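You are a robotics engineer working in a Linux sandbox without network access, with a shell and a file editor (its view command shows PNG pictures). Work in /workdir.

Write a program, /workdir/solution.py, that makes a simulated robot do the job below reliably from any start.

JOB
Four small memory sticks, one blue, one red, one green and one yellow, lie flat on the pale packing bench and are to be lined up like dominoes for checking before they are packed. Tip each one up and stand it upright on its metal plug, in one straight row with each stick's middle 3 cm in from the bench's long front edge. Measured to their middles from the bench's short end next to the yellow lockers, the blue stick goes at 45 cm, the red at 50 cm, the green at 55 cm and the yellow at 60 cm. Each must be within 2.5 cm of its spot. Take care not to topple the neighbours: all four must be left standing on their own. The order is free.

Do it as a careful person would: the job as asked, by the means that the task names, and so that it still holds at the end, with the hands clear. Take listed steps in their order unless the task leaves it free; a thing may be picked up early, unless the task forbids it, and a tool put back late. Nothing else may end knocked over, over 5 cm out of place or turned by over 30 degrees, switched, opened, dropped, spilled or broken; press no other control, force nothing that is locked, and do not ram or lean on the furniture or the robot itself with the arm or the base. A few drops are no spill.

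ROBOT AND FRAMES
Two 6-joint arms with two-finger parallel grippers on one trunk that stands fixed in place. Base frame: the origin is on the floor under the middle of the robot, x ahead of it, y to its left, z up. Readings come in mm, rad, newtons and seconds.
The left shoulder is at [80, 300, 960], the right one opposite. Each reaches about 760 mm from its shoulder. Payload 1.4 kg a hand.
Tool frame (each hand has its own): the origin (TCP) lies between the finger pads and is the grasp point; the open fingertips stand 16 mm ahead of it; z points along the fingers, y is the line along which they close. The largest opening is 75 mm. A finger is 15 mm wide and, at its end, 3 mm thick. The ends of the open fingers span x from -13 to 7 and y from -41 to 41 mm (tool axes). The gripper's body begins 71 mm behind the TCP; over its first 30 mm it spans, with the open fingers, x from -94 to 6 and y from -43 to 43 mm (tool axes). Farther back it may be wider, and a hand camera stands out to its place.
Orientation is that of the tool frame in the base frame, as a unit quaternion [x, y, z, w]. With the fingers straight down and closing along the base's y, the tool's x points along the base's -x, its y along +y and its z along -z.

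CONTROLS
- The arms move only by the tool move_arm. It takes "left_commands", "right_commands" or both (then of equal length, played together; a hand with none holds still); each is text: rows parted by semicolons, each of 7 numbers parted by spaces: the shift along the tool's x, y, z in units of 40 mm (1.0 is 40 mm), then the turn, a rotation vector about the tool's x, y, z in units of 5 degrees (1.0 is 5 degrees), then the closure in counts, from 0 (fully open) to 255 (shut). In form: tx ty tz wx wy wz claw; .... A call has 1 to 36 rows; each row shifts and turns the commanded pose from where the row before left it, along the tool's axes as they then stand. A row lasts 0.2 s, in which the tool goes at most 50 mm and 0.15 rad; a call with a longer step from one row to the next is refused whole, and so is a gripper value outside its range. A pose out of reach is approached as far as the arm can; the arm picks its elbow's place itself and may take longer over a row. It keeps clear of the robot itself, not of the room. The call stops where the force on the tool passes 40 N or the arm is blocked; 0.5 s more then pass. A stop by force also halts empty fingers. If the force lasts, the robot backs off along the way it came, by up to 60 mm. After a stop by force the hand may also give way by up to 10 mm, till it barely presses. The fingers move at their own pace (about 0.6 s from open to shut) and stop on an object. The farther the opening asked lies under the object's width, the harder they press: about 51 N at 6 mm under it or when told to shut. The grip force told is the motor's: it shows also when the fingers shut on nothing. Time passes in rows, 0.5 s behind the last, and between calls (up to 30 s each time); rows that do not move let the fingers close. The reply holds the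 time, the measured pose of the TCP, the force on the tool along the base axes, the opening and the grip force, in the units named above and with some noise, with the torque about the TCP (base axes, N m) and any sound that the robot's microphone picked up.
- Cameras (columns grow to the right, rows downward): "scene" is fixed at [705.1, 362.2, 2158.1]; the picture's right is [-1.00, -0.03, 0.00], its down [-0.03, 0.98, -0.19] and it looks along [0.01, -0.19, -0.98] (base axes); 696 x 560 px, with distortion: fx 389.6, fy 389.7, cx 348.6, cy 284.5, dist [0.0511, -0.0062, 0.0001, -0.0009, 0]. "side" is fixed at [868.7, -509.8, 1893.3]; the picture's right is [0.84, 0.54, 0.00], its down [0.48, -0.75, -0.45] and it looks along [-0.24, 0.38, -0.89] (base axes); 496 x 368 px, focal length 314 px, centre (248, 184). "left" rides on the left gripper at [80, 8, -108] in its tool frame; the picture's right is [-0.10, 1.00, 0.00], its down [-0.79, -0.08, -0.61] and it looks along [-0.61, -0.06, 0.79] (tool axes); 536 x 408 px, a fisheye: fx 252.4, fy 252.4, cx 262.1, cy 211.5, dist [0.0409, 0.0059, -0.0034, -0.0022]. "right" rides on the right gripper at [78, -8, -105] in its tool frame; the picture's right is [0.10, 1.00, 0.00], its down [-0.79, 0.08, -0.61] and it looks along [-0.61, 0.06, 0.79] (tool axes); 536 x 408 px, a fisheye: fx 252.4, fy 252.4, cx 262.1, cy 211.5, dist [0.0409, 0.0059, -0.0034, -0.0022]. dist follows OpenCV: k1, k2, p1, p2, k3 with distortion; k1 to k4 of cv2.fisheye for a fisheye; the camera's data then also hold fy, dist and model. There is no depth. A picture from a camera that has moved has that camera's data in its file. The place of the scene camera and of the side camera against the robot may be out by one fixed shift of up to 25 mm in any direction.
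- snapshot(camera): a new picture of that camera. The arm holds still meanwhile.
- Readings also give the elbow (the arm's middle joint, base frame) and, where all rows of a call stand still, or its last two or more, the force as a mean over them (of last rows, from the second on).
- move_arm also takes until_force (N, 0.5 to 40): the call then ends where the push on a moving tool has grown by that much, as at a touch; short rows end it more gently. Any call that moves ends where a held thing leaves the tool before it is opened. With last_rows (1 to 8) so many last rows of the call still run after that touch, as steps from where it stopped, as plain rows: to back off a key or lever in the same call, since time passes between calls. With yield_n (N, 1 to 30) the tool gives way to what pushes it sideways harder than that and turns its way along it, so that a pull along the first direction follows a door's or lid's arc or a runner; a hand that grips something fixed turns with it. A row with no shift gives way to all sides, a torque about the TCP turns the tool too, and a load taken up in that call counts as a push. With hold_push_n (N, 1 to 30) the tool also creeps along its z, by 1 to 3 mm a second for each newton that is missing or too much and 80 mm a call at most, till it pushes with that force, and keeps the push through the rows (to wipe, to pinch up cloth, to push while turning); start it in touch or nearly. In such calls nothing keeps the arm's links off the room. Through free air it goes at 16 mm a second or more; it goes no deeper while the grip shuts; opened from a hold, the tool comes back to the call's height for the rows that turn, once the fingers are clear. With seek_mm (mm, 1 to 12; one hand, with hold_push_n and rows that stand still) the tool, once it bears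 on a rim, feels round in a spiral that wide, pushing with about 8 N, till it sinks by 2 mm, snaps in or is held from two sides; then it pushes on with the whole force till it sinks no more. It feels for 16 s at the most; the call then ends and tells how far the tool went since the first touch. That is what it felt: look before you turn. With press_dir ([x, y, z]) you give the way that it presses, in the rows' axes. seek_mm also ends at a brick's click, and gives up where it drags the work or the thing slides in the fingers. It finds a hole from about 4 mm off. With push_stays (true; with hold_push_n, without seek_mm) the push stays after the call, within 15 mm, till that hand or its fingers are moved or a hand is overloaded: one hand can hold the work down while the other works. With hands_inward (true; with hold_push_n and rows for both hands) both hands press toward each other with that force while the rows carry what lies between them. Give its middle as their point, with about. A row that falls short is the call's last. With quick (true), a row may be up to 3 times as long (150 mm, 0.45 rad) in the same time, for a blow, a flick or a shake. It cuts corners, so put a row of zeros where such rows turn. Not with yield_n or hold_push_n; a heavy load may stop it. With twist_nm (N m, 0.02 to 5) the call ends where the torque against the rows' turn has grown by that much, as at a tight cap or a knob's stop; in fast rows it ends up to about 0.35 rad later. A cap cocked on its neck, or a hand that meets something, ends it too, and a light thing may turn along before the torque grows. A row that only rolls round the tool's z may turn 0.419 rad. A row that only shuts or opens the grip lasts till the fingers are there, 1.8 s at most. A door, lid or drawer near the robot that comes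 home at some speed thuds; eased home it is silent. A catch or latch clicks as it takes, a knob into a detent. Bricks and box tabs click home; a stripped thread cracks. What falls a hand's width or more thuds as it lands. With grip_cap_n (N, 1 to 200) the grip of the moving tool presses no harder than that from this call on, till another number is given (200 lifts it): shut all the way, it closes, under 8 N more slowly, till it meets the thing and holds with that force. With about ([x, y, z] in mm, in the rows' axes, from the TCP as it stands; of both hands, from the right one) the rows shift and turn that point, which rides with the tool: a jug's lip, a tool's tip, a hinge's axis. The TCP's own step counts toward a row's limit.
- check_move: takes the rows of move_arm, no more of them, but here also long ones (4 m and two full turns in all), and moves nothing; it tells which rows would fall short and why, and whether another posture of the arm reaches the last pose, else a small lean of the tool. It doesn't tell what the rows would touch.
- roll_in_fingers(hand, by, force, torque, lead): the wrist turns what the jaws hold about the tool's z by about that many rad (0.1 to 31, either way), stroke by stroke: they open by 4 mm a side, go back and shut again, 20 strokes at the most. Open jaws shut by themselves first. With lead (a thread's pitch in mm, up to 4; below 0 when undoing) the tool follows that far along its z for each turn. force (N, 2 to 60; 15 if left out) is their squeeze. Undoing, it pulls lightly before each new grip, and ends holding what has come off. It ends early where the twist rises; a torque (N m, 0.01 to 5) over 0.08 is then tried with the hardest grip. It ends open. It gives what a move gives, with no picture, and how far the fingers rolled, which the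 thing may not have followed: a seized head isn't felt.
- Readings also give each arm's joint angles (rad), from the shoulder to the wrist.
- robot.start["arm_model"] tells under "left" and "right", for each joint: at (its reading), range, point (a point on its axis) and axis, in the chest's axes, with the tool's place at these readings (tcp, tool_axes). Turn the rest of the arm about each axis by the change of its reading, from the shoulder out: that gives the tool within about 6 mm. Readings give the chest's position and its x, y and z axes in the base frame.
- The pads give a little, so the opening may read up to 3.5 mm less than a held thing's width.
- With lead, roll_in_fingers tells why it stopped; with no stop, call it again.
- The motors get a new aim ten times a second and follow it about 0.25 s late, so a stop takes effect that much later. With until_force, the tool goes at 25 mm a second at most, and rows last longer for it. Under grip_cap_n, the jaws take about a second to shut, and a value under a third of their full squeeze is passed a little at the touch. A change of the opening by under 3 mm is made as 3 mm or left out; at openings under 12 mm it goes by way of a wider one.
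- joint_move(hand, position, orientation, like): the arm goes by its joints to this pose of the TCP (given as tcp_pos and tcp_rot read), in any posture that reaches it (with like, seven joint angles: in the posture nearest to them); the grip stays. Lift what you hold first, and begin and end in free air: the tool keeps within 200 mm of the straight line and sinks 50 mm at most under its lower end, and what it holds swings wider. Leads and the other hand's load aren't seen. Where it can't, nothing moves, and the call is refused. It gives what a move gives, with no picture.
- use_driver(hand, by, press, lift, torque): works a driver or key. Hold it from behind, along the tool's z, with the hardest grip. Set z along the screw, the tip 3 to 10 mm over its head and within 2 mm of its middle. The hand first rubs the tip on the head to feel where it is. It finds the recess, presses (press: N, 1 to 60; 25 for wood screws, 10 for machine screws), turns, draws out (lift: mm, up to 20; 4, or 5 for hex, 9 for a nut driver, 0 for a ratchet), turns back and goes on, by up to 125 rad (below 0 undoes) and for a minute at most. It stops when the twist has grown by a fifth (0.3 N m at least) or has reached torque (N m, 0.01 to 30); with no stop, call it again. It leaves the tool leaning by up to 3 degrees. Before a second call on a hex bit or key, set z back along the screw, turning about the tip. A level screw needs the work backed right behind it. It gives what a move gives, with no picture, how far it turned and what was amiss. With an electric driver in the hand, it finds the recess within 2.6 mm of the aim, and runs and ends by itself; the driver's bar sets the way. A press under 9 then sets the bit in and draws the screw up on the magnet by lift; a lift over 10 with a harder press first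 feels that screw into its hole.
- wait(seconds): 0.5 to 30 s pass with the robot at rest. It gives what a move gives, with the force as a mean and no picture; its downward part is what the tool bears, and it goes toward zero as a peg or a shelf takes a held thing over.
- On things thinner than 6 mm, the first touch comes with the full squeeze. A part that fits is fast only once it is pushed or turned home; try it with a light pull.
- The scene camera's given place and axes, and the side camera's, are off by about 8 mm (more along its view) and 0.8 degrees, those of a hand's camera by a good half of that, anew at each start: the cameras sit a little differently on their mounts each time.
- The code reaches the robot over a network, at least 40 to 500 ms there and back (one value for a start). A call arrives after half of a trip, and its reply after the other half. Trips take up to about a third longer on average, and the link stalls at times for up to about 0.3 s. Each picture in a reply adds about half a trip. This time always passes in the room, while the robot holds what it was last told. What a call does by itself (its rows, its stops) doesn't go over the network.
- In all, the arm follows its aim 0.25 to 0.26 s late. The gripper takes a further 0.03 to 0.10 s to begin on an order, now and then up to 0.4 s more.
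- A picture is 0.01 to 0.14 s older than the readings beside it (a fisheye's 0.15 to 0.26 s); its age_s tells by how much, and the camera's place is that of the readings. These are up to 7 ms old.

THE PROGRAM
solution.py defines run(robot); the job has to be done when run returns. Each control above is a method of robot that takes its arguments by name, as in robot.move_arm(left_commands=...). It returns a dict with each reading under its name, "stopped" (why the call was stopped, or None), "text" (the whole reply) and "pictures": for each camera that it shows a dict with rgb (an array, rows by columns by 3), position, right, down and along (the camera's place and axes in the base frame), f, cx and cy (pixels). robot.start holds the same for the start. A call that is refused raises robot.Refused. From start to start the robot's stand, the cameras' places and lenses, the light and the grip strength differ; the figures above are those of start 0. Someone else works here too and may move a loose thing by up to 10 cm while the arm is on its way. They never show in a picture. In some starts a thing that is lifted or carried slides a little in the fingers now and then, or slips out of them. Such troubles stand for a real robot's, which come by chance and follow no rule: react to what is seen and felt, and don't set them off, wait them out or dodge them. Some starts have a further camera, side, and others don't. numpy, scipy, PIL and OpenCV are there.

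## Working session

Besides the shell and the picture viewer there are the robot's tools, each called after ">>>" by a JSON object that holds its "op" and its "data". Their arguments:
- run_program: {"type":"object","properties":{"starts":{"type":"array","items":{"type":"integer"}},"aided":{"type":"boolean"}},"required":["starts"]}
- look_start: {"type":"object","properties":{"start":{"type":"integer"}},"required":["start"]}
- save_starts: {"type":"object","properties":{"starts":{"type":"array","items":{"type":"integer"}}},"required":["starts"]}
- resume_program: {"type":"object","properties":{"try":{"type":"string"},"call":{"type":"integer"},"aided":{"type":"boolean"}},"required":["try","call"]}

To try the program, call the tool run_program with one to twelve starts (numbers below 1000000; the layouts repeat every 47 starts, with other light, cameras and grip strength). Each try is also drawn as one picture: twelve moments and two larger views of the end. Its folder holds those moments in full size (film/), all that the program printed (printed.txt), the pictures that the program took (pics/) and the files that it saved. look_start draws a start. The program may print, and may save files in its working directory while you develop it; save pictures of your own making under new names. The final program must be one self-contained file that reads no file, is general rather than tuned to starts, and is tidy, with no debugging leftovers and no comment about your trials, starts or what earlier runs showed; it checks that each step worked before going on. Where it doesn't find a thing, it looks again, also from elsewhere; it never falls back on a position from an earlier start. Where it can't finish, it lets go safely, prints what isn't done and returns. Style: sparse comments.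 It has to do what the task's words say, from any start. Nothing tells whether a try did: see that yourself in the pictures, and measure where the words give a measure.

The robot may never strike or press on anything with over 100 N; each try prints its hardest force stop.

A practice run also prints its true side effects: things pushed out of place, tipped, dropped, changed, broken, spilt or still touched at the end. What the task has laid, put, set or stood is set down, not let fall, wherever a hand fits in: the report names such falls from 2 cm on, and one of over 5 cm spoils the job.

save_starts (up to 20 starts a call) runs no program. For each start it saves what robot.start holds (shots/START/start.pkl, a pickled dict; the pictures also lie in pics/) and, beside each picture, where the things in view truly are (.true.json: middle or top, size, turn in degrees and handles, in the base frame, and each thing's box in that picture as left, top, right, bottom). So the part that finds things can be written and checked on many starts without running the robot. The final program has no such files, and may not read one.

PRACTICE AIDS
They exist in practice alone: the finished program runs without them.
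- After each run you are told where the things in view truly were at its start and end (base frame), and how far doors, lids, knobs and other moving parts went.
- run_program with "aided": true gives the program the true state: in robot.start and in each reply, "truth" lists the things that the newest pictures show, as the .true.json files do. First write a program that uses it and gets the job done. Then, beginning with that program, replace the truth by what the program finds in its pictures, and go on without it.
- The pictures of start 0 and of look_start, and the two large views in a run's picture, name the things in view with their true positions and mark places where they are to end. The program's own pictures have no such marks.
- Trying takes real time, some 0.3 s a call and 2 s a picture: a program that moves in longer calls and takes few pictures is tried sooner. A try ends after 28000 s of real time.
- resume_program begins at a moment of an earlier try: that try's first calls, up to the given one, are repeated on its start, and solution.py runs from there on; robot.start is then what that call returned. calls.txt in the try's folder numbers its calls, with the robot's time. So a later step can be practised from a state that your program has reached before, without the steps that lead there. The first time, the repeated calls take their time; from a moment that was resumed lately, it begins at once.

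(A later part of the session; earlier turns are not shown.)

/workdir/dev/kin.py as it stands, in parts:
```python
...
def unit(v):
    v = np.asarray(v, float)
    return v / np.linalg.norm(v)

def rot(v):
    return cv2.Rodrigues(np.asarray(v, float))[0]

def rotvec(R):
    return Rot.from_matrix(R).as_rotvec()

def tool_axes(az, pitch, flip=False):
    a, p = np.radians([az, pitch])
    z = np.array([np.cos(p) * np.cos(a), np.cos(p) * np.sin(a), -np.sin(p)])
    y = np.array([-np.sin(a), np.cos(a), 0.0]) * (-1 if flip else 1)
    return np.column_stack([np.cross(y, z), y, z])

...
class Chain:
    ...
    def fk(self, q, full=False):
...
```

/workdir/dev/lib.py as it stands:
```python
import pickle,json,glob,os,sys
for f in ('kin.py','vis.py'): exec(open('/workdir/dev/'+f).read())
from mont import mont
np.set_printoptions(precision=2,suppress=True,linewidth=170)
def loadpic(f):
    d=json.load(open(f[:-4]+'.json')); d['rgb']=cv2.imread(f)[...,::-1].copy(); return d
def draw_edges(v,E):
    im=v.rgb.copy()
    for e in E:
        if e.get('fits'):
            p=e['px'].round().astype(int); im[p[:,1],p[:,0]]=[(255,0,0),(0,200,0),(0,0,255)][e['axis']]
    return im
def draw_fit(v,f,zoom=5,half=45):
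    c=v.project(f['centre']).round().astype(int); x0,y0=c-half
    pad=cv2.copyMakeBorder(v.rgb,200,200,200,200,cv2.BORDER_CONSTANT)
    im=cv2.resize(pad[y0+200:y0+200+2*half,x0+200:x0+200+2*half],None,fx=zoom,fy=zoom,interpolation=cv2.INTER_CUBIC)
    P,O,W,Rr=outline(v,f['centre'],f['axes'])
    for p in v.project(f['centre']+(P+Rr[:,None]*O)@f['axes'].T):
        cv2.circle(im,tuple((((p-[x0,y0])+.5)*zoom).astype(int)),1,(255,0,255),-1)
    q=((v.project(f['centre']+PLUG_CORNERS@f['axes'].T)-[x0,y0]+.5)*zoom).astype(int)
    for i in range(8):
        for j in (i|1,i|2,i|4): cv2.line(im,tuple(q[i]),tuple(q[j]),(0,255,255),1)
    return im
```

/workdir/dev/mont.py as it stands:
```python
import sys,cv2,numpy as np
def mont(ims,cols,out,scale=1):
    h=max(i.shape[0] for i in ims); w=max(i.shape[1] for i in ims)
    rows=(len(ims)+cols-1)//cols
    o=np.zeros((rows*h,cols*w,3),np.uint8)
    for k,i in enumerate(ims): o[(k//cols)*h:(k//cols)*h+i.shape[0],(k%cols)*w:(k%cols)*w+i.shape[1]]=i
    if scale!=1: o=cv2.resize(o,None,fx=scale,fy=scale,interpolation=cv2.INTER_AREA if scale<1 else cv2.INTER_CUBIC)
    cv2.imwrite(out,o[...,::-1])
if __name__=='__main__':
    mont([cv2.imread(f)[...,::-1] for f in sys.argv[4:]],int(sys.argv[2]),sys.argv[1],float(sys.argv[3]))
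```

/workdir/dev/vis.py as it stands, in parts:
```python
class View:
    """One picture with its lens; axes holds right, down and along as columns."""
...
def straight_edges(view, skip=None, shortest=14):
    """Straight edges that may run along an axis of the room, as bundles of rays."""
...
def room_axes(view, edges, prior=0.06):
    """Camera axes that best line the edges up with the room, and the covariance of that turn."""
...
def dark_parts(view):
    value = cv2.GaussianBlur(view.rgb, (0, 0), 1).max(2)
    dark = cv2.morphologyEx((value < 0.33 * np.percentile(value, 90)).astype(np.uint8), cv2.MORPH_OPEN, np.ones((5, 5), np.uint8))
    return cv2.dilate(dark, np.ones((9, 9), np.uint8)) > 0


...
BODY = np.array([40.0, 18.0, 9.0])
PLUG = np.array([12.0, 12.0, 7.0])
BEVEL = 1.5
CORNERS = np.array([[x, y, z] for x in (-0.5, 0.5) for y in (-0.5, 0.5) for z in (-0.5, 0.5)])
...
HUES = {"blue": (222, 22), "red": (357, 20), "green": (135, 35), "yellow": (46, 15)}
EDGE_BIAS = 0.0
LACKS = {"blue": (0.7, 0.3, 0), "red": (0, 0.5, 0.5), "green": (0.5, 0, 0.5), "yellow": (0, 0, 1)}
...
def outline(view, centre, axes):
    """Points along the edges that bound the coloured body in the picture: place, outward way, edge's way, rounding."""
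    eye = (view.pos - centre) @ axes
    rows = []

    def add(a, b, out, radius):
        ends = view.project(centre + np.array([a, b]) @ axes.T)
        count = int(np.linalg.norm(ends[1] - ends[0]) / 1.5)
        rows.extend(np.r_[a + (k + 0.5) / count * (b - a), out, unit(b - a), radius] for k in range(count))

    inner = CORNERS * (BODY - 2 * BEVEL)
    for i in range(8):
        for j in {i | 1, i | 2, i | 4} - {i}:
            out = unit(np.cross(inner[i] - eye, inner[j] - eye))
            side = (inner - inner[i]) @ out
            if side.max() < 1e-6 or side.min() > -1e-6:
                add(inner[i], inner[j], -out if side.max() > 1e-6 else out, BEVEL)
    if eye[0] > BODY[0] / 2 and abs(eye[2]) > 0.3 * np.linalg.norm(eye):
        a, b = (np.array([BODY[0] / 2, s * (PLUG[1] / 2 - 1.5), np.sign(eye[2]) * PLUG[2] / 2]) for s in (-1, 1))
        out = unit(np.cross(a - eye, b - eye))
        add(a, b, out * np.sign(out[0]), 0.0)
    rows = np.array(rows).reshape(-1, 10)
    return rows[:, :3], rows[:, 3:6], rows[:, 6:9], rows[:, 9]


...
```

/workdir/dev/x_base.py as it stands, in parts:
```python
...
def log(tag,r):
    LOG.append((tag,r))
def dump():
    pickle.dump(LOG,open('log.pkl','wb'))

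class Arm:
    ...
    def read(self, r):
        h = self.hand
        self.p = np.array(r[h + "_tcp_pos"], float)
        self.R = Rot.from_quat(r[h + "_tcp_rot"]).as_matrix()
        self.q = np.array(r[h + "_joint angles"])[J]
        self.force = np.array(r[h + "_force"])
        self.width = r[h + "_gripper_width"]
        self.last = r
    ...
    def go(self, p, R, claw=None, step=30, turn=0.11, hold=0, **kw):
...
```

View /workdir/m1.png

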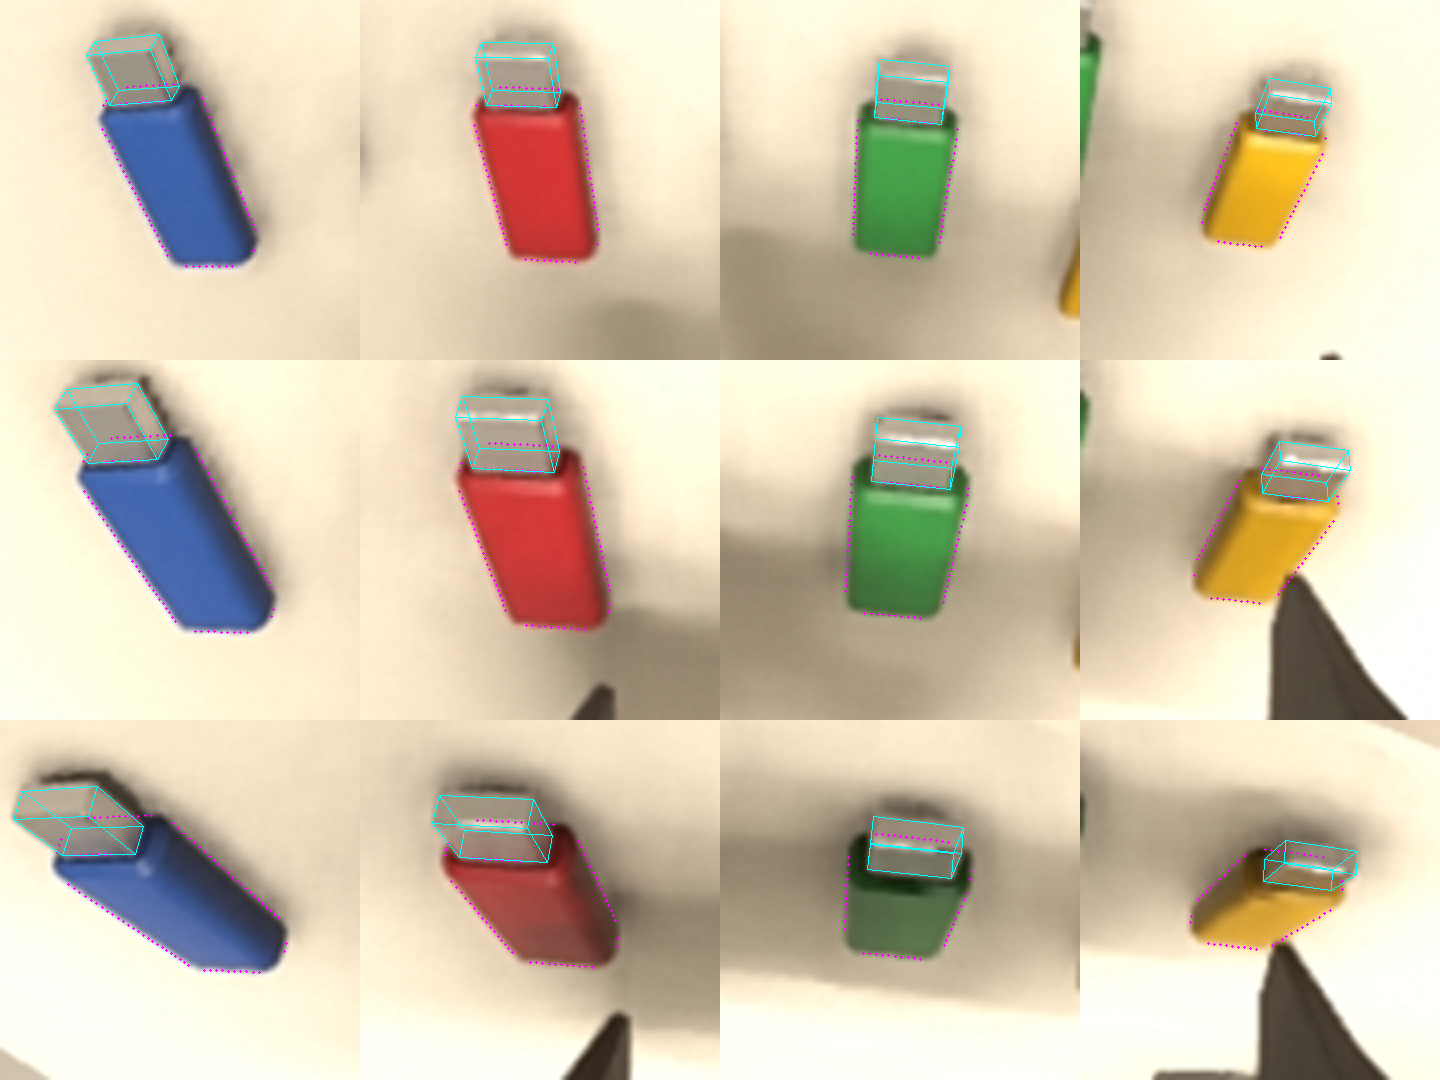

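```bash
cd /workdir/dev; cat > x2.py <<'E'
def handover_poses(c,A=58,e=27,roll=-8,p=60,th=50):
    a=np.radians(A); u=-np.array([np.cos(a),np.sin(a),0]); n=np.array([0,0,1.]); w=np.cross(n,u)
    S=rot(w*np.radians(e))@np.column_stack([u,w,n]); S=rot(S[:,0]*np.radians(roll))@S
    u,w,n=S.T; p=np.radians(p); th=np.radians(th)
    zR=-np.cos(p)*u-np.sin(p)*n; RR=np.column_stack([np.cross(-w,zR),-w,zR]); pR=c+12*u-11*zR
    zL=np.cos(th)*u+np.sin(th)*w; RL=np.column_stack([np.cross(-n,zL),-n,zL]); pL=c-10*u-6*zL
    return pR,RR,pL,RL
def run(robot):
    L,R=Arm(robot,'left'),Arm(robot,'right')
    log('start',robot.start)
    T={t['name']:t for t in robot.start['truth']}
    b=T['packing bench top']['top']; X=b[0]-300; Y=b[1]-600
    R.go(R.p+[0,0,100],R.R); L.go(L.p+[0,0,100],L.R)
    def snap(a):
        r=robot.snapshot(camera=a.hand); log(a.hand,dict(a.last,pictures=r['pictures']))
    R.go((400,-300,1040),tool_axes(0,60)); L.go((400,300,1040),tool_axes(0,60))
    for dx,dy,z,az,pitch,roll in [(0,100,1060,-10,65,0),(20,200,1030,10,60,0),(50,100,970,20,60,0),(50,250,970,20,60,0),(50,200,980,20,45,0),(0,300,1010,-15,50,0),(20,150,1000,45,50,0),(0,200,1020,10,50,30),(0,200,1020,10,50,-30),(-40,200,1060,0,35,0),(60,350,990,50,35,0),(50,200,970,20,60,0)]:
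        R.go((X+dx,Y+dy,z),tool_axes(az,pitch)@rot([0,0,np.radians(roll)])); snap(R)
    pR,RR,pL,RL=handover_poses(np.array([X+55,Y+340,1000.]))
    R.go(pR,RR); snap(R)
    L.go(pL-100*RL[:,2]+[0,0,30],RL); snap(L)
    L.go(pL-70*RL[:,2],RL); snap(L); snap(R)
    for claw in (0,150):
        rows=L.rows(pL,RL,10)
        print(robot.check_move(left_commands=";".join(" ".join("%.5f" % v for v in r) + " %d" % claw for r in rows))['text'])
    R.go(pR,RR,claw=200,hold=3)
    for d in (50,35,20,10,0):
        r=L.go(pL-d*RL[:,2],RL,claw=150,step=8); print([l for l in r['text'].split('\n') if 'reach' in l or 'clear' in l])
        if d in (35,0): snap(L); snap(R)
    log('scene',robot.snapshot(camera='scene'))
    L.go(pL-80*RL[:,2],RL,claw=0); R.go((X-60,-300,1040),tool_axes(0,60),claw=0)
    for dx,dy,z,az,pitch,roll in [(10,330,1030,-60,55,0),(0,400,1060,-50,55,0),(-30,450,1100,-60,50,0),(30,450,975,0,40,0),(30,600,975,0,40,0),(30,550,1010,-20,55,0),(30,500,1010,20,45,0),(0,500,1020,0,45,30),(0,500,1020,0,45,-30),(30,500,990,0,40,0)]:
        L.go((X+dx,Y+dy,z),tool_axes(az,pitch)@rot([0,0,np.radians(roll)])); snap(L)
    print('steps')
    for d,n in (([0,0,0],2),([0,0,-1],16),([0,1.5,0],6),([1.5,0,0],6),([0,0,1.5],8)):
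        for i in range(n): L.go(L.cp+d,L.cR)
    dump()
E
cat kin.py x_base.py x2.py > ../solution.py
```

```text
(no output)
```

>>> {"op": "run_program", "data": {"starts": [1,6,2], "aided": true}}

```text
start 1: the program ran to its end; ended at 122 s after 108 calls; force stops 0; side effects: none; picture: runs/005_start1/film.png
truly, at the start (base frame, mm): yellow memory stick middle [584.0, -101.0, 914.0], turned 110.0 degrees; packing bench top top [830.0, 250.0, 910.0], turned 90.0 degrees; green memory stick middle [584.0, -151.0, 914.0], turned 110.0 degrees; red memory stick middle [584.0, -201.0, 914.0], turned 110.0 degrees; blue memory stick middle [584.0, -251.0, 914.0], turned 110.0 degrees; marker pen middle [650.0, 500.0, 919.0], turned 90.0 degrees
truly, at the end (base frame, mm): yellow memory stick middle [584.0, -101.0, 914.0], turned 110.0 degrees; packing bench top top [830.0, 250.0, 910.0], turned 90.0 degrees; green memory stick middle [584.0, -151.0, 914.0], turned 110.0 degrees; red memory stick middle [584.0, -201.0, 914.0], turned 110.0 degrees; blue memory stick middle [584.0, -251.0, 914.0], turned 110.0 degrees; marker pen middle [650.0, 500.0, 919.0], turned 90.0 degrees
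4 cmd [560. 150. 977.] err [-72.8   2.4 -50.4] [-24.6  18.5  19.4] F [0.3 1.2 1.4] w 75.0
left t 100.4 cmd [560. 150. 976.] err [-72.6   2.2 -50. ] [-24.5  18.3  19.3] F [0.8 1.4 1.7] w 75.0
left t 101.3 cmd [560. 150. 975.] err [-73.    1.4 -49.3] [-24.7  18.3  19.2] F [3.5 0.4 2.2] w 75.0
left t 102.3 cmd [560. 150. 974.] err [-73.    0.7 -49. ] [-24.7  18.3  19.2] F [0.2 0.2 2.4] w 75.0
left t 103.3 cmd [560.  151.5 974. ] err [-74.8   0.3 -51.8] [-24.5  18.6  19.4] F [1.7 0.2 2. ] w 75.0
left t 104.3 cmd [560. 153. 974.] err [-75.1  -0.8 -53.1] [-24.5  18.7  19.5] F [ 1.6 -0.3  1.4] w 75.0
left t 105.2 cmd [560.  154.5 974. ] err [-76.1  -1.3 -54.9] [-24.3  18.8  19.6] F [ 2.2 -1.5  1.9] w 75.0
left t 106.2 cmd [560. 156. 974.] err [-77.5  -1.4 -57.7] [-24.3  19.1  19.6] F [ 3.7 -0.8  0.5] w 75.0
left t 107.2 cmd [560.  157.5 974. ] err [-77.3  -2.7 -58.1] [-24.4  19.   19.8] F [ 2.6 -1.6  1.4] w 75.0
left t 108.1 cmd [560. 159. 974.] err [-77.7  -3.3 -59.2] [-24.3  19.   19.8] F [ 5.6 -2.5  0.9] w 75.0
left t 109.1 cmd [561.5 159.  974. ] err [-79.   -3.  -59.5] [-24.3  19.   19.9] F [ 1.6 -1.7  1. ] w 75.0
left t 110.1 cmd [563. 159. 974.] err [-80.5  -2.9 -59.6] [-24.3  19.   19.9] F [-1.1 -0.8 -0.6] w 75.0
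left t 111.1 cmd [564.5 159.  974. ] err [-81.4  -1.3 -59.6] [-24.3  18.9  19.8] F [-2.3 -0.2 -0.4] w 75.0
left t 112.1 cmd [566. 159. 974.] err [-81.1   0.1 -59.6] [-24.2  18.9  19.9] F [-7.   1.6 -1.2] w 75.0
left t 113.0 cmd [567.5 159.  974. ] err [-81.9   0.4 -60.5] [-24.2  18.9  19.9] F [-4.5  0.3  0.2] w 75.0
left t 114.0 cmd [569. 159. 974.] err [-81.9   1.2 -61.7] [-24.1  18.9  20. ] F [-5.1  1.3 -1. ] w 75.0
left t 115.0 cmd [569.  159.  975.5] err [-80.1   0.7 -60.6] [-24.3  18.7  19.9] F [-4.   0.5 -0.1] w 75.0
left t 116.0 cmd [569. 159. 977.] err [-79.    1.4 -60.6] [-24.4  18.3  19.7] F [-1.5 -0.8 -0.5] w 75.0
left t 117.0 cmd [569.  159.  978.5] err [-78.2   2.4 -61.6] [-24.4  18.3  19.7] F [-3.8  0.  -1.5] w 75.0
left t 118.0 cmd [569. 159. 980.] err [-78.4   3.2 -63. ] [-24.3  18.5  19.9] F [-3.1  0.1 -1. ] w 75.0
left t 118.9 cmd [569.  159.  981.5] err [-78.6   3.7 -64.6] [-24.3  18.6  19.9] F [-2.9  0.3 -1.1] w 75.0
left t 119.9 cmd [569. 159. 983.] err [-78.    5.2 -64.4] [-24.3  18.6  19.9] F [-2.3  0.  -1.1] w 75.0
left t 120.9 cmd [569.  159.  984.5] err [-78.2   5.2 -65.3] [-24.3  18.8  19.9] F [-1.9  0.  -1.4] w 75.0
left t 121.9 cmd [569. 159. 986.] err [-77.5   5.7 -65.5] [-24.3  18.7  20.1] F [-2.8 -1.3 -1.5] w 75.0

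start 6: the program ran to its end; ended at 120 s after 108 calls; force stops 0; side effects: none; picture: runs/005_start6/film.png
truly, at the start (base frame, mm): yellow memory stick middle [534.0, -151.0, 914.0], turned 110.0 degrees; packing bench top top [780.0, 200.0, 910.0], turned 90.0 degrees; green memory stick middle [534.0, -201.0, 914.0], turned 110.0 degrees; red memory stick middle [534.0, -251.0, 914.0], turned 110.0 degrees; blue memory stick middle [534.0, -301.0, 914.0], turned 110.0 degrees; marker pen middle [600.0, 450.0, 919.0], turned 90.0 degrees; packing list middle [650.0, 650.0, 910.0], its own corners [[761.0, 585.0, 910.0], [748.0, 733.0, 910.0], [539.0, 715.0, 911.0], [552.0, 567.0, 911.0]], 100% lying open
truly, at the end (base frame, mm): yellow memory stick middle [534.0, -151.0, 914.0], turned 110.0 degrees; packing bench top top [780.0, 200.0, 910.0], turned 90.0 degrees; green memory stick middle [534.0, -201.0, 914.0], turned 110.0 degrees; red memory stick middle [534.0, -251.0, 914.0], turned 110.0 degrees; blue memory stick middle [534.0, -301.0, 914.0], turned 110.0 degrees; marker pen middle [600.0, 450.0, 919.0], turned 90.0 degrees; tape dispenser middle [900.0, 130.0, 946.0], turned -110.0 degrees
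t 97.4 cmd [510. 100. 977.] err [-34.3   7.6 -25.5] [-12.4   9.    9.6] F [ 3.7 -1.   2.3] w 74.8
left t 98.3 cmd [510. 100. 976.] err [-35.8   7.6 -27.1] [-12.2   9.3   9.6] F [0.5 0.4 2.1] w 74.8
left t 99.3 cmd [510. 100. 975.] err [-35.6   7.7 -26.4] [-12.2   9.3   9.6] F [0.6 1.2 2.6] w 74.8
left t 100.3 cmd [510. 100. 974.] err [-36.5   7.2 -27. ] [-12.2   9.3   9.6] F [ 0.5 -0.6  0.9] w 74.8
left t 101.2 cmd [510.  101.5 974. ] err [-36.7   6.4 -28.9] [-12.2   9.3   9.6] F [ 1.3 -1.   0.7] w 74.8
left t 102.2 cmd [510. 103. 974.] err [-36.4   5.3 -28.8] [-12.1   9.3   9.7] F [ 0.  -1.3  1.6] w 74.8
left t 103.1 cmd [510.  104.5 974. ] err [-36.9   5.5 -30.9] [-12.    9.4   9.8] F [ 2.3 -1.   0.1] w 74.8
left t 104.1 cmd [510. 106. 974.] err [-37.    4.4 -31.5] [-12.    9.4   9.8] F [ 1.  -0.9  1.6] w 74.8
left t 105.1 cmd [510.  107.5 974. ] err [-37.    3.8 -32.3] [-11.9   9.5   9.8] F [ 1.7 -1.3  1.1] w 74.8
left t 106.0 cmd [510. 109. 974.] err [-38.    5.1 -35.5] [-11.7   9.7  10. ] F [ 3.1 -2.7  0.9] w 74.8
left t 107.0 cmd [511.5 109.  974. ] err [-39.3   6.  -35.5] [-11.6   9.7  10.1] F [-0.8 -0.5 -0.6] w 74.8
left t 107.9 cmd [513. 109. 974.] err [-39.5   6.7 -35.2] [-11.8   9.6  10. ] F [-0.3 -1.2  0.1] w 74.8
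left t 108.9 cmd [514.5 109.  974. ] err [-40.9   6.8 -35.3] [-11.8   9.6  10. ] F [-2.   0.1  0.2] w 74.8
left t 109.8 cmd [516. 109. 974.] err [-42.1   7.2 -35.1] [-11.8   9.6  10. ] F [-3.5  0.8 -1.1] w 74.8
left t 110.8 cmd [517.5 109.  974. ] err [-42.1   7.4 -34. ] [-11.8   9.5  10.1] F [ 0.1 -1.6  0.4] w 74.8
left t 111.8 cmd [519. 109. 974.] err [-42.4   8.9 -34.8] [-11.7   9.6  10. ] F [-3.8  1.6  0.4] w 74.8
left t 112.7 cmd [519.  109.  975.5] err [-41.    8.6 -34.3] [-11.9   9.3  10.1] F [-5.7  2.1 -1.8] w 74.8
left t 113.7 cmd [519. 109. 977.] err [-39.7   8.9 -33.9] [-12.   9.  10.] F [-3.7  1.2 -2.1] w 74.8
left t 114.7 cmd [519.  109.  978.5] err [-39.7   9.3 -35.2] [-12.    9.    9.9] F [-3.   0.3 -1. ] w 74.8
left t 115.6 cmd [519. 109. 980.] err [-38.7   9.3 -34.2] [-12.   9.  10.] F [ 0.  -0.6 -0.4] w 74.8
left t 116.6 cmd [519.  109.  981.5] err [-38.9   9.1 -34.7] [-12.    9.    9.9] F [-0.4 -0.2 -2. ] w 74.8
left t 117.5 cmd [519. 109. 983.] err [-37.6   9.5 -34.4] [-12.   9.  10.] F [-3.1  1.  -1.6] w 74.8
left t 118.5 cmd [519.  109.  984.5] err [-37.4   9.8 -35.3] [-12.   9.  10.] F [-3.4  1.3 -1. ] w 74.8
left t 119.5 cmd [519. 109. 986.] err [-37.9  10.1 -36.9] [-12.    9.2  10. ] F [-2.1  1.5 -0.9] w 74.8

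start 2: the program ran to its end; ended at 107 s after 108 calls; force stops 0; side effects: none; picture: runs/005_start2/film.png
truly, at the start (base frame, mm): yellow memory stick middle [534.0, -101.0, 914.0], turned 110.0 degrees; packing bench top top [780.0, 250.0, 910.0], turned 90.0 degrees; green memory stick middle [534.0, -151.0, 914.0], turned 110.0 degrees; red memory stick middle [534.0, -201.0, 914.0], turned 110.0 degrees; blue memory stick middle [534.0, -251.0, 914.0], turned 110.0 degrees; marker pen middle [600.0, 500.0, 919.0], turned 90.0 degrees
truly, at the end (base frame, mm): yellow memory stick middle [534.0, -101.0, 914.0], turned 110.0 degrees; packing bench top top [780.0, 250.0, 910.0], turned 90.0 degrees; green memory stick middle [603.0, -123.0, 914.0], turned 111.0 degrees; red memory stick middle [534.0, -201.0, 914.0], turned 110.0 degrees; blue memory stick middle [534.0, -251.0, 914.0], turned 110.0 degrees; marker pen middle [600.0, 500.0, 919.0], turned 90.0 degrees; tape dispenser middle [900.0, 180.0, 946.0], turned -110.0 degrees
0. 979.] err [0.5 0.8 6.2] [-0.6 -0.4  0.4] F [0.8 0.5 1.2] w 75.0
left t 86.1 cmd [510. 150. 978.] err [0.6 0.7 6.5] [-0.6 -0.4  0.4] F [-0.7  0.2  1.5] w 75.0
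left t 87.0 cmd [510. 150. 977.] err [0.9 0.4 6.9] [-0.6 -0.4  0.4] F [0.3 0.1 2.2] w 75.0
left t 87.8 cmd [510. 150. 976.] err [1.1 0.3 7.5] [-0.6 -0.4  0.4] F [0.2 1.2 0.9] w 75.0
left t 88.6 cmd [510. 150. 975.] err [0.  0.8 5.7] [-0.4 -0.2  0.4] F [0.8 0.4 1.4] w 75.0
left t 89.5 cmd [510. 150. 974.] err [0.2 0.7 6.5] [-0.5 -0.3  0.3] F [0.1 0.4 2.1] w 75.0
left t 90.4 cmd [510.  151.5 974. ] err [0.  0.3 5.2] [-0.4 -0.2  0.3] F [-0.6  0.5  1.8] w 75.0
left t 91.2 cmd [510. 153. 974.] err [ 0.3 -0.8  5.3] [-0.4 -0.3  0.4] F [ 1.2 -1.   2. ] w 75.0
left t 92.1 cmd [510.  154.5 974. ] err [ 0.9 -1.6  5.2] [-0.3 -0.3  0.4] F [ 0.8 -1.8  2. ] w 75.0
left t 92.9 cmd [510. 156. 974.] err [ 0.2 -2.4  3.6] [-0.2 -0.2  0.2] F [ 0.6 -0.9  1.3] w 75.0
left t 93.8 cmd [510.  157.5 974. ] err [ 0.5 -2.6  2.8] [-0.2 -0.1  0.3] F [ 0.9 -1.2  1.3] w 75.0
left t 94.7 cmd [510. 159. 974.] err [ 0.2 -2.5  1.3] [-0.1 -0.1  0.2] F [ 1.7 -1.5  1.6] w 75.0
left t 95.5 cmd [511.5 159.  974. ] err [-1.1 -2.3  1.2] [-0.1  0.1  0.3] F [-0.8  0.   1.3] w 75.0
left t 96.4 cmd [513. 159. 974.] err [-2.1 -0.7  0.7] [-0.1  0.1  0.3] F [-2.8  0.1 -0.2] w 75.0
left t 97.2 cmd [514.5 159.  974. ] err [-2.6  0.2  1. ] [-0.1  0.1  0.3] F [-4.8  1.2 -1.9] w 75.0
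left t 98.1 cmd [516. 159. 974.] err [-2.4 -0.4  1.4] [-0.1 -0.1  0.2] F [-5.3  1.2 -1.3] w 75.0
left t 98.9 cmd [517.5 159.  974. ] err [-2.6 -0.9  1. ] [-0.1 -0.1  0.2] F [-4.5  1.5 -2. ] w 75.0
left t 99.8 cmd [519. 159. 974.] err [-2.3 -0.2  1.4] [-0.2 -0.1  0.3] F [-4.3  1.2 -1.6] w 75.0
left t 100.6 cmd [519.  159.  975.5] err [-1.4 -0.6  1. ] [-0.2 -0.2  0.3] F [-3.3  0.7 -1. ] w 75.0
left t 101.5 cmd [519. 159. 977.] err [-1.7 -0.5 -0.2] [-0.1 -0.1  0.3] F [-4.9  1.  -1.2] w 75.0
left t 102.3 cmd [519.  159.  978.5] err [-1.5 -0.2 -0.4] [-0.1 -0.1  0.3] F [-3.4  0.7 -1.4] w 75.0
left t 103.2 cmd [519. 159. 980.] err [-1.5 -0.2 -1.3] [-0.1 -0.1  0.3] F [-3.3  0.  -1.5] w 75.0
left t 104.0 cmd [519.  159.  981.5] err [-1.3 -0.5 -1.1] [-0.1  0.1  0.2] F [-3.1  0.4 -1.8] w 75.0
left t 104.8 cmd [519. 159. 983.] err [-1.4 -0.5 -1.5] [-0.1  0.1  0.2] F [-2.9  0.4 -2.4] w 75.0
left t 105.7 cmd [519.  159.  984.5] err [-1.3 -0.3 -2.1] [-0.1  0.1  0.2] F [-2.3  0.2 -2.8] w 75.0
left t 106.6 cmd [519. 159. 986.] err [-1.1 -0.6 -2.4] [-0.   0.2  0.4] F [-3.3  1.  -1.1] w 75.0
```

```bash
cd /workdir; sed -n '16,48p' runs/005_start1/printed.txt | cut -c1-330; echo; sed -n '18,34p' runs/005_start2/printed.txt | cut -c1-250; python3 - <<'E'
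import pickle
for s in (1,6):
  L=pickle.load(open(f'runs/005_start{s}/log.pkl','rb'))
  for t,r in L:
    for l in r['text'].split('\n'):
        if 'reach' in l or 'clear' in l or 'itself' in l: print(s,t,r.get('time_s'),l[:250])
E
```

```text
right t 36.8 cmd [ 580. -150.  970.] err [1.7 2.5 5.6] [ 0.2 -0.7  0.7] F [9.7 2.9 3. ] w 75.0
right t 39.5 cmd [ 575.6  -27.6 1000.5] err [ 0.4 -3.1  6.1] [ 0.  -0.2 -0.4] F [-1.3 -1.   1.3] w 75.0
left t 43.1 cmd [ 551.    87.3 1075.5] err [-1.3  2.9  2.6] [ 0.5 -0.3  0.5] F [-7.6 -0.1 -1.4] w 75.0
left t 44.7 cmd [ 561.9   61.9 1033.9] err [-0.8  3.   7.5] [-0.3 -0.9 -0.2] F [-4.7  1.7  0.7] w 75.0
every row is in reach
every row is in reach
right t 48.0 cmd [ 575.6  -27.6 1000.5] err [ 0.3 -2.6  4.6] [-0.  -0.2 -0.3] F [-4.3 -2.6 -0.5] w 16.1
left t 49.5 cmd [ 569.3   45.  1026.2] err [-2.2  3.1  2.1] [ 0.  -0.3 -0.1] F [-9.1  1.5 -1.8] w 30.6
[]
left t 50.6 cmd [ 574.7   32.3 1020.4] err [-2.7  3.   2.2] [-0.1 -0.  -0.1] F [-6.9  2.  -1.3] w 30.6
[]
left t 52.6 cmd [ 580.2   19.6 1014.6] err [-3.9  2.4  2.3] [-0.  -0.  -0.1] F [-8.   2.4 -1.2] w 30.6
[]
left t 53.8 cmd [ 583.9   11.1 1010.7] err [-2.9  2.8  2.5] [-0.  -0.  -0.1] F [-7.   2.4 -1. ] w 30.6
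[]
left t 55.0 cmd [ 587.5    2.6 1006.9] err [-2.2  2.8  2.6] [ 0.1 -0.1 -0.2] F [-6.6  2.4  0.3] w 30.6
[]
left t 57.6 cmd [ 558.3   70.4 1037.8] err [ 2.7  0.  -3.8] [ 0.1 -0.3  0.2] F [ 8.7 -2.2  0.6] w 75.0
right t 60.5 cmd [ 470. -300. 1040.] err [ 1.3  1.7 -7.3] [0.3 0.5 0.8] F [-0.2  0.5 -3.2] w 74.8
left t 62.7 cmd [ 540.  -20. 1030.] err [ 8.7 43.8 18.3] [-26.   16.9  19.1] F [-7.8  3.2 -2.2] w 75.0
left t 64.5 cmd [ 530.   50. 1060.] err [-13.6  44.5 -27.4] [-23.9  20.5  19.3] F [11.3 -1.4  5.5] w 75.0
left t 66.3 cmd [ 500.  100. 1100.] err [-17.4  46.9 -35.8] [-24.1  19.1  19.9] F [ 4.5 -0.9  3. ] w 75.0
left t 69.5 cmd [560. 100. 975.] err [-56.1   9.7 -35.7] [-24.4  18.3  19.5] F [-6.5  2.7 -2.1] w 75.0
left t 71.7 cmd [560. 250. 975.] err [-113.7  -13.8  -92.5] [-23.9  19.2  20.1] F [ 5.2 -1.2  0. ] w 75.0
left t 73.7 cmd [ 560.  200. 1010.] err [-85.6   8.2 -75.1] [-24.2  18.2  19.6] F [-6.5 -1.1 -1.1] w 75.0
left t 76.2 cmd [ 560.  150. 1010.] err [-65.4  18.1 -57.5] [-24.5  18.4  19.4] F [-4.8  2.  -2.9] w 75.0
left t 79.0 cmd [ 530.  150. 1020.] err [-59.6  15.  -53.5] [-24.   19.2  20.4] F [-0.7  0.8 -1.2] w 75.0
left t 82.2 cmd [ 530.  150. 1020.] err [-60.2  12.7 -53.8] [-23.8  19.2  19.3] F [ 4.4 -1.1  0.9] w 75.0
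left t 84.3 cmd [560. 150. 990.] err [-71.5   9.3 -55.5] [-24.7  19.   19.9] F [-3.2  1.3  0.9] w 75.0
steps
left t 85.7 cmd [560. 150. 990.] err [-71.5   9.  -55.3] [-24.7  19.   19.9] F [-2.7  0.6  0.4] w 75.0
left t 86.7 cmd [560. 150. 990.] err [-71.4   9.  -55.3] [-24.8  19.   19.8] F [-2.6  1.4  0.9] w 75.0
left t 87.8 cmd [560. 150. 989.] err [-70.9   8.1 -54.2] [-24.8  18.9  19.7] F [-1.   1.2  0.2] w 75.0

left t 37.7 cmd [ 501.    87.3 1075.5] err [0.9 1.5 5.8] [ 0.3 -0.9  0.2] F [1.4 1.2 3.7] w 75.0
left t 39.0 cmd [ 511.9   61.9 1033.9] err [0.1 0.5 8.3] [-0.1 -0.7 -0.3] F [0.9 1.9 2.4] w 75.0
every row is in reach
every row is in reach
right t 41.5 cmd [ 525.6  -27.6 1000.5] err [-1.1 -2.2  2.3] [-0.1  0.  -0.4] F [-3.2 -0.6  0.2] w 16.0
left t 42.8 cmd [ 519.3   45.  1026.2] err [-2.9  3.1  2.1] [ 0.2  0.2 -0.2] F [-4.8  1.7 -1. ] w 31.0
[]
left t 43.8 cmd [ 524.7   32.3 1020.4] err [-2.9  3.4  1.3] [ 0.2  0.3 -0.3] F [-5.6  2.4 -1.3] w 31.0
[]
left t 45.3 cmd [ 530.2   19.6 1014.6] err [-2.1  2.6  1.1] [ 0.2  0.3 -0.3] F [-7.6  2.5  0. ] w 31.0
[]
left t 46.4 cmd [ 533.9   11.1 1010.7] err [-2.   3.9 -0. ] [ 0.2  0.2 -0.2] F [-8.8  2.9 -0.4] w 31.0
[]
left t 47.4 cmd [ 537.5    2.6 1006.9] err [-0.7  3.1  1.5] [ 0.   0.1 -0.2] F [-10.    3.2  -1.2] w 31.0
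[]
left t 49.3 cmd [ 508.3   70.4 1037.8] err [ 5.  -1.4 -1.9] [ 0.2 -0.1  0.1] F [ 6.2 -2.3 -0.5] w 75.0
right t 52.1 cmd [ 420. -300. 1040.] err [ 0.1  1.2 -5. ] [-0.   0.8  0.9] F [3.7 1.5 0.2] w 75.0
1 left 62.7 left hand out of reach, approached as far as the arm can: row 7 (row 7: the arm can't take that pose from this posture; short by 7.0 mm and 0.087 rad)
6 left 61.5 left hand out of reach, approached as far as the arm can: row 10 (row 10: the arm can't take that pose from this posture; short by 7.0 mm and 0.087 rad)
```

```bash
cd /workdir/dev; grep -A18 '^steps' ../runs/005_start2/printed.txt | cut -c14-100
python3 - <<'E'
s=open('vis.py').read()
s=s.replace("PLUG = np.array([12.0, 12.0, 7.0])\nBEVEL = 1.5","PLUG = np.array([12.0, 12.0, 4.5])\nBEVEL = np.array([2.0, 3.0, 3.0])").replace("EDGE_BIAS = 0.0","EDGE_BIAS = 0.15")
s=s.replace("out, unit(b - a), radius]","out, unit(b - a), radius]").replace("-out if side.max() > 1e-6 else out, BEVEL)","-out if side.max() > 1e-6 else out, np.linalg.norm(BEVEL * out))")
open('vis.py','w').write(s)
E
cat > t6.py <<'E'
from lib import *
for st in (1,6,2):
    L=pickle.load(open(f'../runs/005_start{st}/log.pkl','rb')); s=L[0][1]
    for h in ('right','left'):
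        ch=Chain(s,h); rows=[]; ims=[]
        for t,r in L:
            if t!=h: continue
            v=View(r['pictures'][h]); E=straight_edges(v,dark_parts(v)); A,C=room_axes(v,E)
            q=np.array(r[h+'_joint angles'])[J]; p,R,pts,axs=ch.fk(q,True)
            Rr=Rot.from_quat(r[h+'_tcp_rot']).as_matrix(); pr=np.array(r[h+'_tcp_pos'])
            rows.append((rotvec(A@v.axes.T),C,axs,Rr,q,pts,pr,p-pr,np.degrees(rotvec(R@Rr.T)),Rr.T@(v.pos-pr))); ims.append(draw_edges(v,E))
        M=np.vstack([np.hstack([x[2].T,x[3]]) for x in rows]); y=np.concatenate([x[0] for x in rows])
        sg=np.concatenate([np.hypot(np.sqrt(np.diag(x[1])),.002) for x in rows])
        pri=np.r_[[.04]*6,[.008]*3]
        f=least_squares(lambda x:np.r_[(M@x-y)/sg,x/pri],np.zeros(9),loss='soft_l1')
        print(st,h,np.degrees(f.x))
        if st==1 or h=='left' and st==2:
          for x,e in zip(rows,np.degrees(y-M@f.x).reshape(-1,3)): print('   ',x[4],'err',np.degrees(x[0]),'res',e,'sd',np.degrees(np.sqrt(np.diag(x[1]))).max().round(2),'fk',np.abs(x[7]).max().round(1),x[9].round(1))
        else: print('   rms',np.degrees(y-M@f.x).reshape(-1,3).std(0))
        if st==2 and h=='left': mont(ims[:6],3,'../m1.png')
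E
python3 t6.py
```

```text
md [510. 150. 990.] err [1.  1.1 5.5] [-0.6 -0.3  0.4] F [ 0.7 -0.3  1.3] w 75.0
md [510. 150. 990.] err [1.  1.1 5.4] [-0.6 -0.3  0.4] F [-0.4 -0.4  1.7] w 75.0
md [510. 150. 989.] err [1.  1.1 6.4] [-0.6 -0.3  0.4] F [0.4 0.  1.2] w 75.0
md [510. 150. 988.] err [0.9 1.2 6.5] [-0.6 -0.4  0.4] F [-0.4  0.6  1.4] w 75.0
md [510. 150. 987.] err [1.1 1.  6.9] [-0.6 -0.4  0.4] F [-0.1  0.1  0.7] w 75.0
md [510. 150. 986.] err [1.1 0.9 7.4] [-0.6 -0.4  0.4] F [ 0.  -0.3  1.2] w 75.0
md [510. 150. 985.] err [0.9 0.8 6.9] [-0.6 -0.4  0.4] F [0.2 0.4 2.1] w 75.0
md [510. 150. 984.] err [0.9 0.8 7.8] [-0.7 -0.4  0.3] F [0.  1.  1.9] w 75.0
md [510. 150. 983.] err [1.2 0.8 7.3] [-0.6 -0.4  0.4] F [-0.3  1.   2. ] w 75.0
md [510. 150. 982.] err [0.7 1.5 6.3] [-0.6 -0.3  0.4] F [ 2.1 -1.2  2.8] w 75.0
md [510. 150. 981.] err [0.1 1.1 5.5] [-0.5 -0.3  0.3] F [-0.4 -1.2  1.7] w 75.0
md [510. 150. 980.] err [0.3 1.  6.2] [-0.6 -0.4  0.4] F [ 0.5 -0.1  1.2] w 75.0
md [510. 150. 979.] err [0.5 0.8 6.2] [-0.6 -0.4  0.4] F [0.8 0.5 1.2] w 75.0
md [510. 150. 978.] err [0.6 0.7 6.5] [-0.6 -0.4  0.4] F [-0.7  0.2  1.5] w 75.0
md [510. 150. 977.] err [0.9 0.4 6.9] [-0.6 -0.4  0.4] F [0.3 0.1 2.2] w 75.0
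md [510. 150. 976.] err [1.1 0.3 7.5] [-0.6 -0.4  0.4] F [0.2 1.2 0.9] w 75.0
md [510. 150. 975.] err [0.  0.8 5.7] [-0.4 -0.2  0.4] F [0.8 0.4 1.4] w 75.0
md [510. 150. 974.] err [0.2 0.7 6.5] [-0.5 -0.3  0.3] F [0.1 0.4 2.1] w 75.0
1 right [-0.02 -1.88 -1.88 -1.88  0.99 -1.56 -0.38  0.67 -0.04]
    [0.12 0.78 0.41 1.53 1.69 0.26] err [ 0.44 -9.97  1.19] res [ 0.86 -4.98 -0.01] sd 0.07 fk 0.6 [  79.9   -6.3 -102.7]
    [0.3  0.75 0.59 1.26 1.64 0.12] err [ 0.23 -5.03  1.02] res [-0.03  0.03 -0.03] sd 0.06 fk 0.3 [  79.8   -6.5 -107.7]
    [ 0.07  0.71  0.92  0.99  1.44 -0.23] err [-1.09 -5.25  1.11] res [ 0.05 -0.05  0.04] sd 0.08 fk 0.5 [  79.3   -7.2 -107.1]
    [0.37 1.04 0.33 1.26 1.57 0.01] err [  2.46 -10.08   1.16] res [ 1.91 -4.97  0.08] sd 0.06 fk 0.4 [  81.6   -7.2 -103.3]
    [ 0.27  0.51  1.33  0.5   1.52 -0.05] err [ 0.47 -7.75  0.75] res [ 0.67 -2.47  0.09] sd 0.07 fk 0.3 [  76.5   -7.7 -113.3]
    [0.59 0.79 0.67 1.17 2.06 0.71] err [ 1.88 -4.39  1.08] res [ 0.01 -0.05  0.1 ] sd 0.07 fk 0.4 [  77.6   -5.8 -109.9]
    [ 0.11  0.5   1.19  0.85  1.16 -0.54] err [-1.06 -5.86  0.92] res [ 0.13 -0.13  0.02] sd 0.07 fk 0.2 [  79.2   -7.5 -107.7]
    [0.28 0.38 1.36 0.72 1.63 0.59] err [ 0.19 -5.    1.1 ] res [-0.04  0.34  0.08] sd 0.07 fk 0.9 [  79.9   -7.3 -107.7]
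    [ 0.38  0.39  1.3   0.75  1.7  -0.36] err [ 0.27 -4.88  0.57] res [ 0.05  0.06 -0.  ] sd 0.06 fk 0.3 [  79.3   -7.4 -107.6]
    [0.43 0.09 1.67 0.47 1.92 0.26] err [ 0.56 -4.43  0.37] res [-0.16  0.27 -0.07] sd 0.07 fk 0.2 [  80.1   -7.  -107.9]
    [ 0.44  0.72  1.04  0.46  1.22 -0.26] err [ 0.42 -5.75  0.49] res [-0.21  0.01  0.07] sd 0.06 fk 0.3 [  79.3   -7.5 -107.6]
    [ 0.28  0.83  0.71  1.06  1.53 -0.07] err [ 0.06 -5.42  1.26] res [ 0.03 -0.23  0.21] sd 0.06 fk 0.7 [  79.3   -7.2 -107.8]
    [ 0.33  0.72  0.99  0.61  0.9  -0.38] err [-0.12 -6.3   0.31] res [-0.27  0.01 -0.2 ] sd 0.07 fk 0.3 [  79.    -7.6 -107.4]
    [ 0.33  0.72  0.99  0.61  0.9  -0.38] err [ 0.01 -6.21  0.23] res [-0.14  0.1  -0.28] sd 0.06 fk 0.3 [  79.3   -7.5 -107.2]
    [ 0.33  0.73  0.99  0.61  0.9  -0.38] err [ 0.04 -6.26  0.35] res [-0.11  0.05 -0.17] sd 0.06 fk 0.3 [  78.8   -7.6 -107.6]
    [ 0.33  0.73  0.99  0.61  0.9  -0.38] err [ 0.06 -6.17  0.38] res [-0.09  0.14 -0.14] sd 0.07 fk 0.3 [  78.7   -7.6 -107.5]
1 left [-0.45  0.71  0.71  0.71 -1.91 -3.25  0.31 -0.38  0.08]
    [0.12 0.57 1.16 0.53 0.66 0.69] err [ 0.08 -0.82 -1.92] res [ 0.11 -0.03  0.15] sd 0.07 fk 0.2 [  80.1    7.3 -107.3]
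    [0.17 0.63 1.23 0.35 0.68 0.74] err [ 0.13 -0.78 -2.01] res [-0.   -0.01  0.07] sd 0.08 fk 0.4 [  80.     7.8 -107.4]
    [0.22 0.72 1.17 0.31 0.73 0.79] err [ 0.36 -0.63 -2.08] res [0.1  0.11 0.05] sd 0.09 fk 1.2 [  79.7    7.4 -107.5]
    [0.27 0.81 1.06 0.29 0.77 0.83] err [ 0.67 -0.53 -2.1 ] res [0.24 0.21 0.06] sd 0.12 fk 0.4 [  79.7    7.2 -107.3]
    [0.33 0.94 0.37 1.14 0.92 0.04] err [ 0.62  2.43 -2.6 ] res [0.84 2.54 0.22] sd 0.12 fk 0.1 [  84.9   10.1 -104.3]
    [0.23 0.64 0.93 1.04 0.96 0.05] err [-1.25 -4.3  -2.95] res [-0.63 -4.35 -0.14] sd 0.1 fk 0.1 [  79.1    8.6 -105.4]
    [ 0.09  0.38  1.25  0.94  0.79 -0.15] err [-0.79 -0.36 -2.65] res [-0.01 -0.   -0.07] sd 0.08 fk 0.6 [  79.4    7.4 -107.6]
    [0.37 0.42 1.56 0.6  1.68 0.85] err [ 0.97  1.72 -3.47] res [-0.01 -0.06 -0.1 ] sd 0.06 fk 0.8 [  80.     7.3 -107.8]
    [0.08 0.19 2.09 0.3  1.53 0.61] err [ 0.03  1.54 -3.57] res [-0.18  0.05 -0.19] sd 0.06 fk 0.4 [  79.8    7.1 -108. ]
    [0.04 0.37 1.64 0.7  1.18 0.28] err [-0.71  0.37 -3.14] res [-0.03 -0.11 -0.07] sd 0.05 fk 0.3 [  79.5    6.9 -107.7]
    [0.27 0.5  1.32 1.   1.71 1.02] err [-0.16  2.27 -3.31] res [-0.16  0.05 -0.02] sd 0.07 fk 0.5 [  80.3    7.5 -107.9]
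    [0.29 0.32 1.54 0.79 1.58 0.27] err [ 0.24  1.71 -3.31] res [ 0.01 -0.01  0.17] sd 0.06 fk 0.4 [  79.5    7.2 -108. ]
    [0.21 0.23 1.72 0.7  1.53 1.23] err [ 0.49  1.41 -3.58] res [ 0.04 -0.12 -0.34] sd 0.08 fk 0.4 [  80.1    7.6 -107.6]
    [0.27 0.31 1.72 0.54 1.61 0.77] err [ 0.65  1.64 -3.3 ] res [-0.03 -0.03  0.08] sd 0.06 fk 0.4 [  79.9    7.1 -107.8]
6 right [ 0.23 -1.5  -1.5  -1.5   1.25 -2.11  0.06  0.15 -0.08]
   rms [0.14 0.12 0.14]
6 left [ 0.14  0.44  0.44  0.44  0.05  1.94  0.25 -0.14 -0.05]
   rms [0.15 0.09 0.11]
2 right [-0.15 -0.06 -0.06 -0.06 -0.06 -1.91 -0.16  0.09 -0.05]
   rms [0.16 0.14 0.15]
2 left [-0.19 -0.11 -0.11 -0.11 -0.88  1.26 -0.28 -0.75 -0.05]
    [0.14 0.36 1.46 0.41 0.67 0.7 ] err [-0.94  0.37  0.84] res [-0.02 -0.2   0.09] sd 0.07 fk 0.6 [  80.3    7.7 -107.9]
    [0.19 0.43 1.53 0.24 0.7  0.76] err [-0.87  0.64  0.75] res [0.03 0.03 0.03] sd 0.07 fk 0.5 [  80.     7.9 -108.1]
    [0.25 0.51 1.5  0.17 0.75 0.8 ] err [-0.78  0.72  0.74] res [0.1  0.09 0.02] sd 0.08 fk 0.9 [  80.3    7.9 -108. ]
    [0.3  0.6  1.42 0.13 0.79 0.85] err [-0.64  0.79  0.76] res [0.23 0.14 0.06] sd 0.1 fk 0.3 [  80.     7.6 -108.4]
    [ 0.59  0.91  0.35  1.32  1.31 -0.38] err [-1.66 -0.17  1.31] res [ 0.06 -0.38  0.35] sd 0.08 fk 0.3 [  80.9    7.2 -107.1]
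    [ 0.49  0.59  0.8   1.18  1.35 -0.33] err [-1.77 -0.09  0.78] res [-0.05 -0.06 -0.17] sd 0.08 fk 0.2 [  81.3    8.9 -108.2]
    [ 0.37  0.37  0.98  1.2   1.16 -0.55] err [-1.71  0.05  0.89] res [ 0.07 -0.06  0.01] sd 0.08 fk 0.4 [  80.3    7.8 -108. ]
    [0.51 0.31 1.66 0.36 1.95 0.34] err [-1.44 -0.68  0.44] res [ 0.09  0.07 -0.16] sd 0.06 fk 0.3 [  79.6    8.1 -108.1]
    [0.14 0.13 1.92 0.24 1.68 0.1 ] err [-1.68 -0.94  0.38] res [-0.25  0.07 -0.21] sd 0.06 fk 0.3 [  79.9    8.2 -108.5]
    [ 0.2   0.33  1.38  0.81  1.49 -0.12] err [-1.72 -0.82  1.18] res [-0.2  -0.08  0.27] sd 0.05 fk 0.5 [  80.     7.8 -107.8]
    [0.45 0.36 1.4  0.76 2.1  0.62] err [-1.32 -0.99  0.74] res [-0.08 -0.04 -0.06] sd 0.07 fk 0.3 [  79.9    7.8 -108. ]
    [ 0.48  0.21  1.61  0.61  1.91 -0.16] err [-1.74 -0.69  0.6 ] res [0.01 0.12 0.16] sd 0.05 fk 0.4 [  80.1    7.6 -107.9]
    [0.37 0.13 1.7  0.57 1.83 0.78] err [-1.08 -0.64  0.69] res [ 0.13 -0.04 -0.26] sd 0.06 fk 0.5 [  80.     8.1 -107.9]
    [0.4  0.21 1.73 0.36 1.87 0.28] err [-1.68 -0.8   0.52] res [-0.18  0.03 -0.08] sd 0.06 fk 0.5 [  79.8    7.9 -108.3]
```

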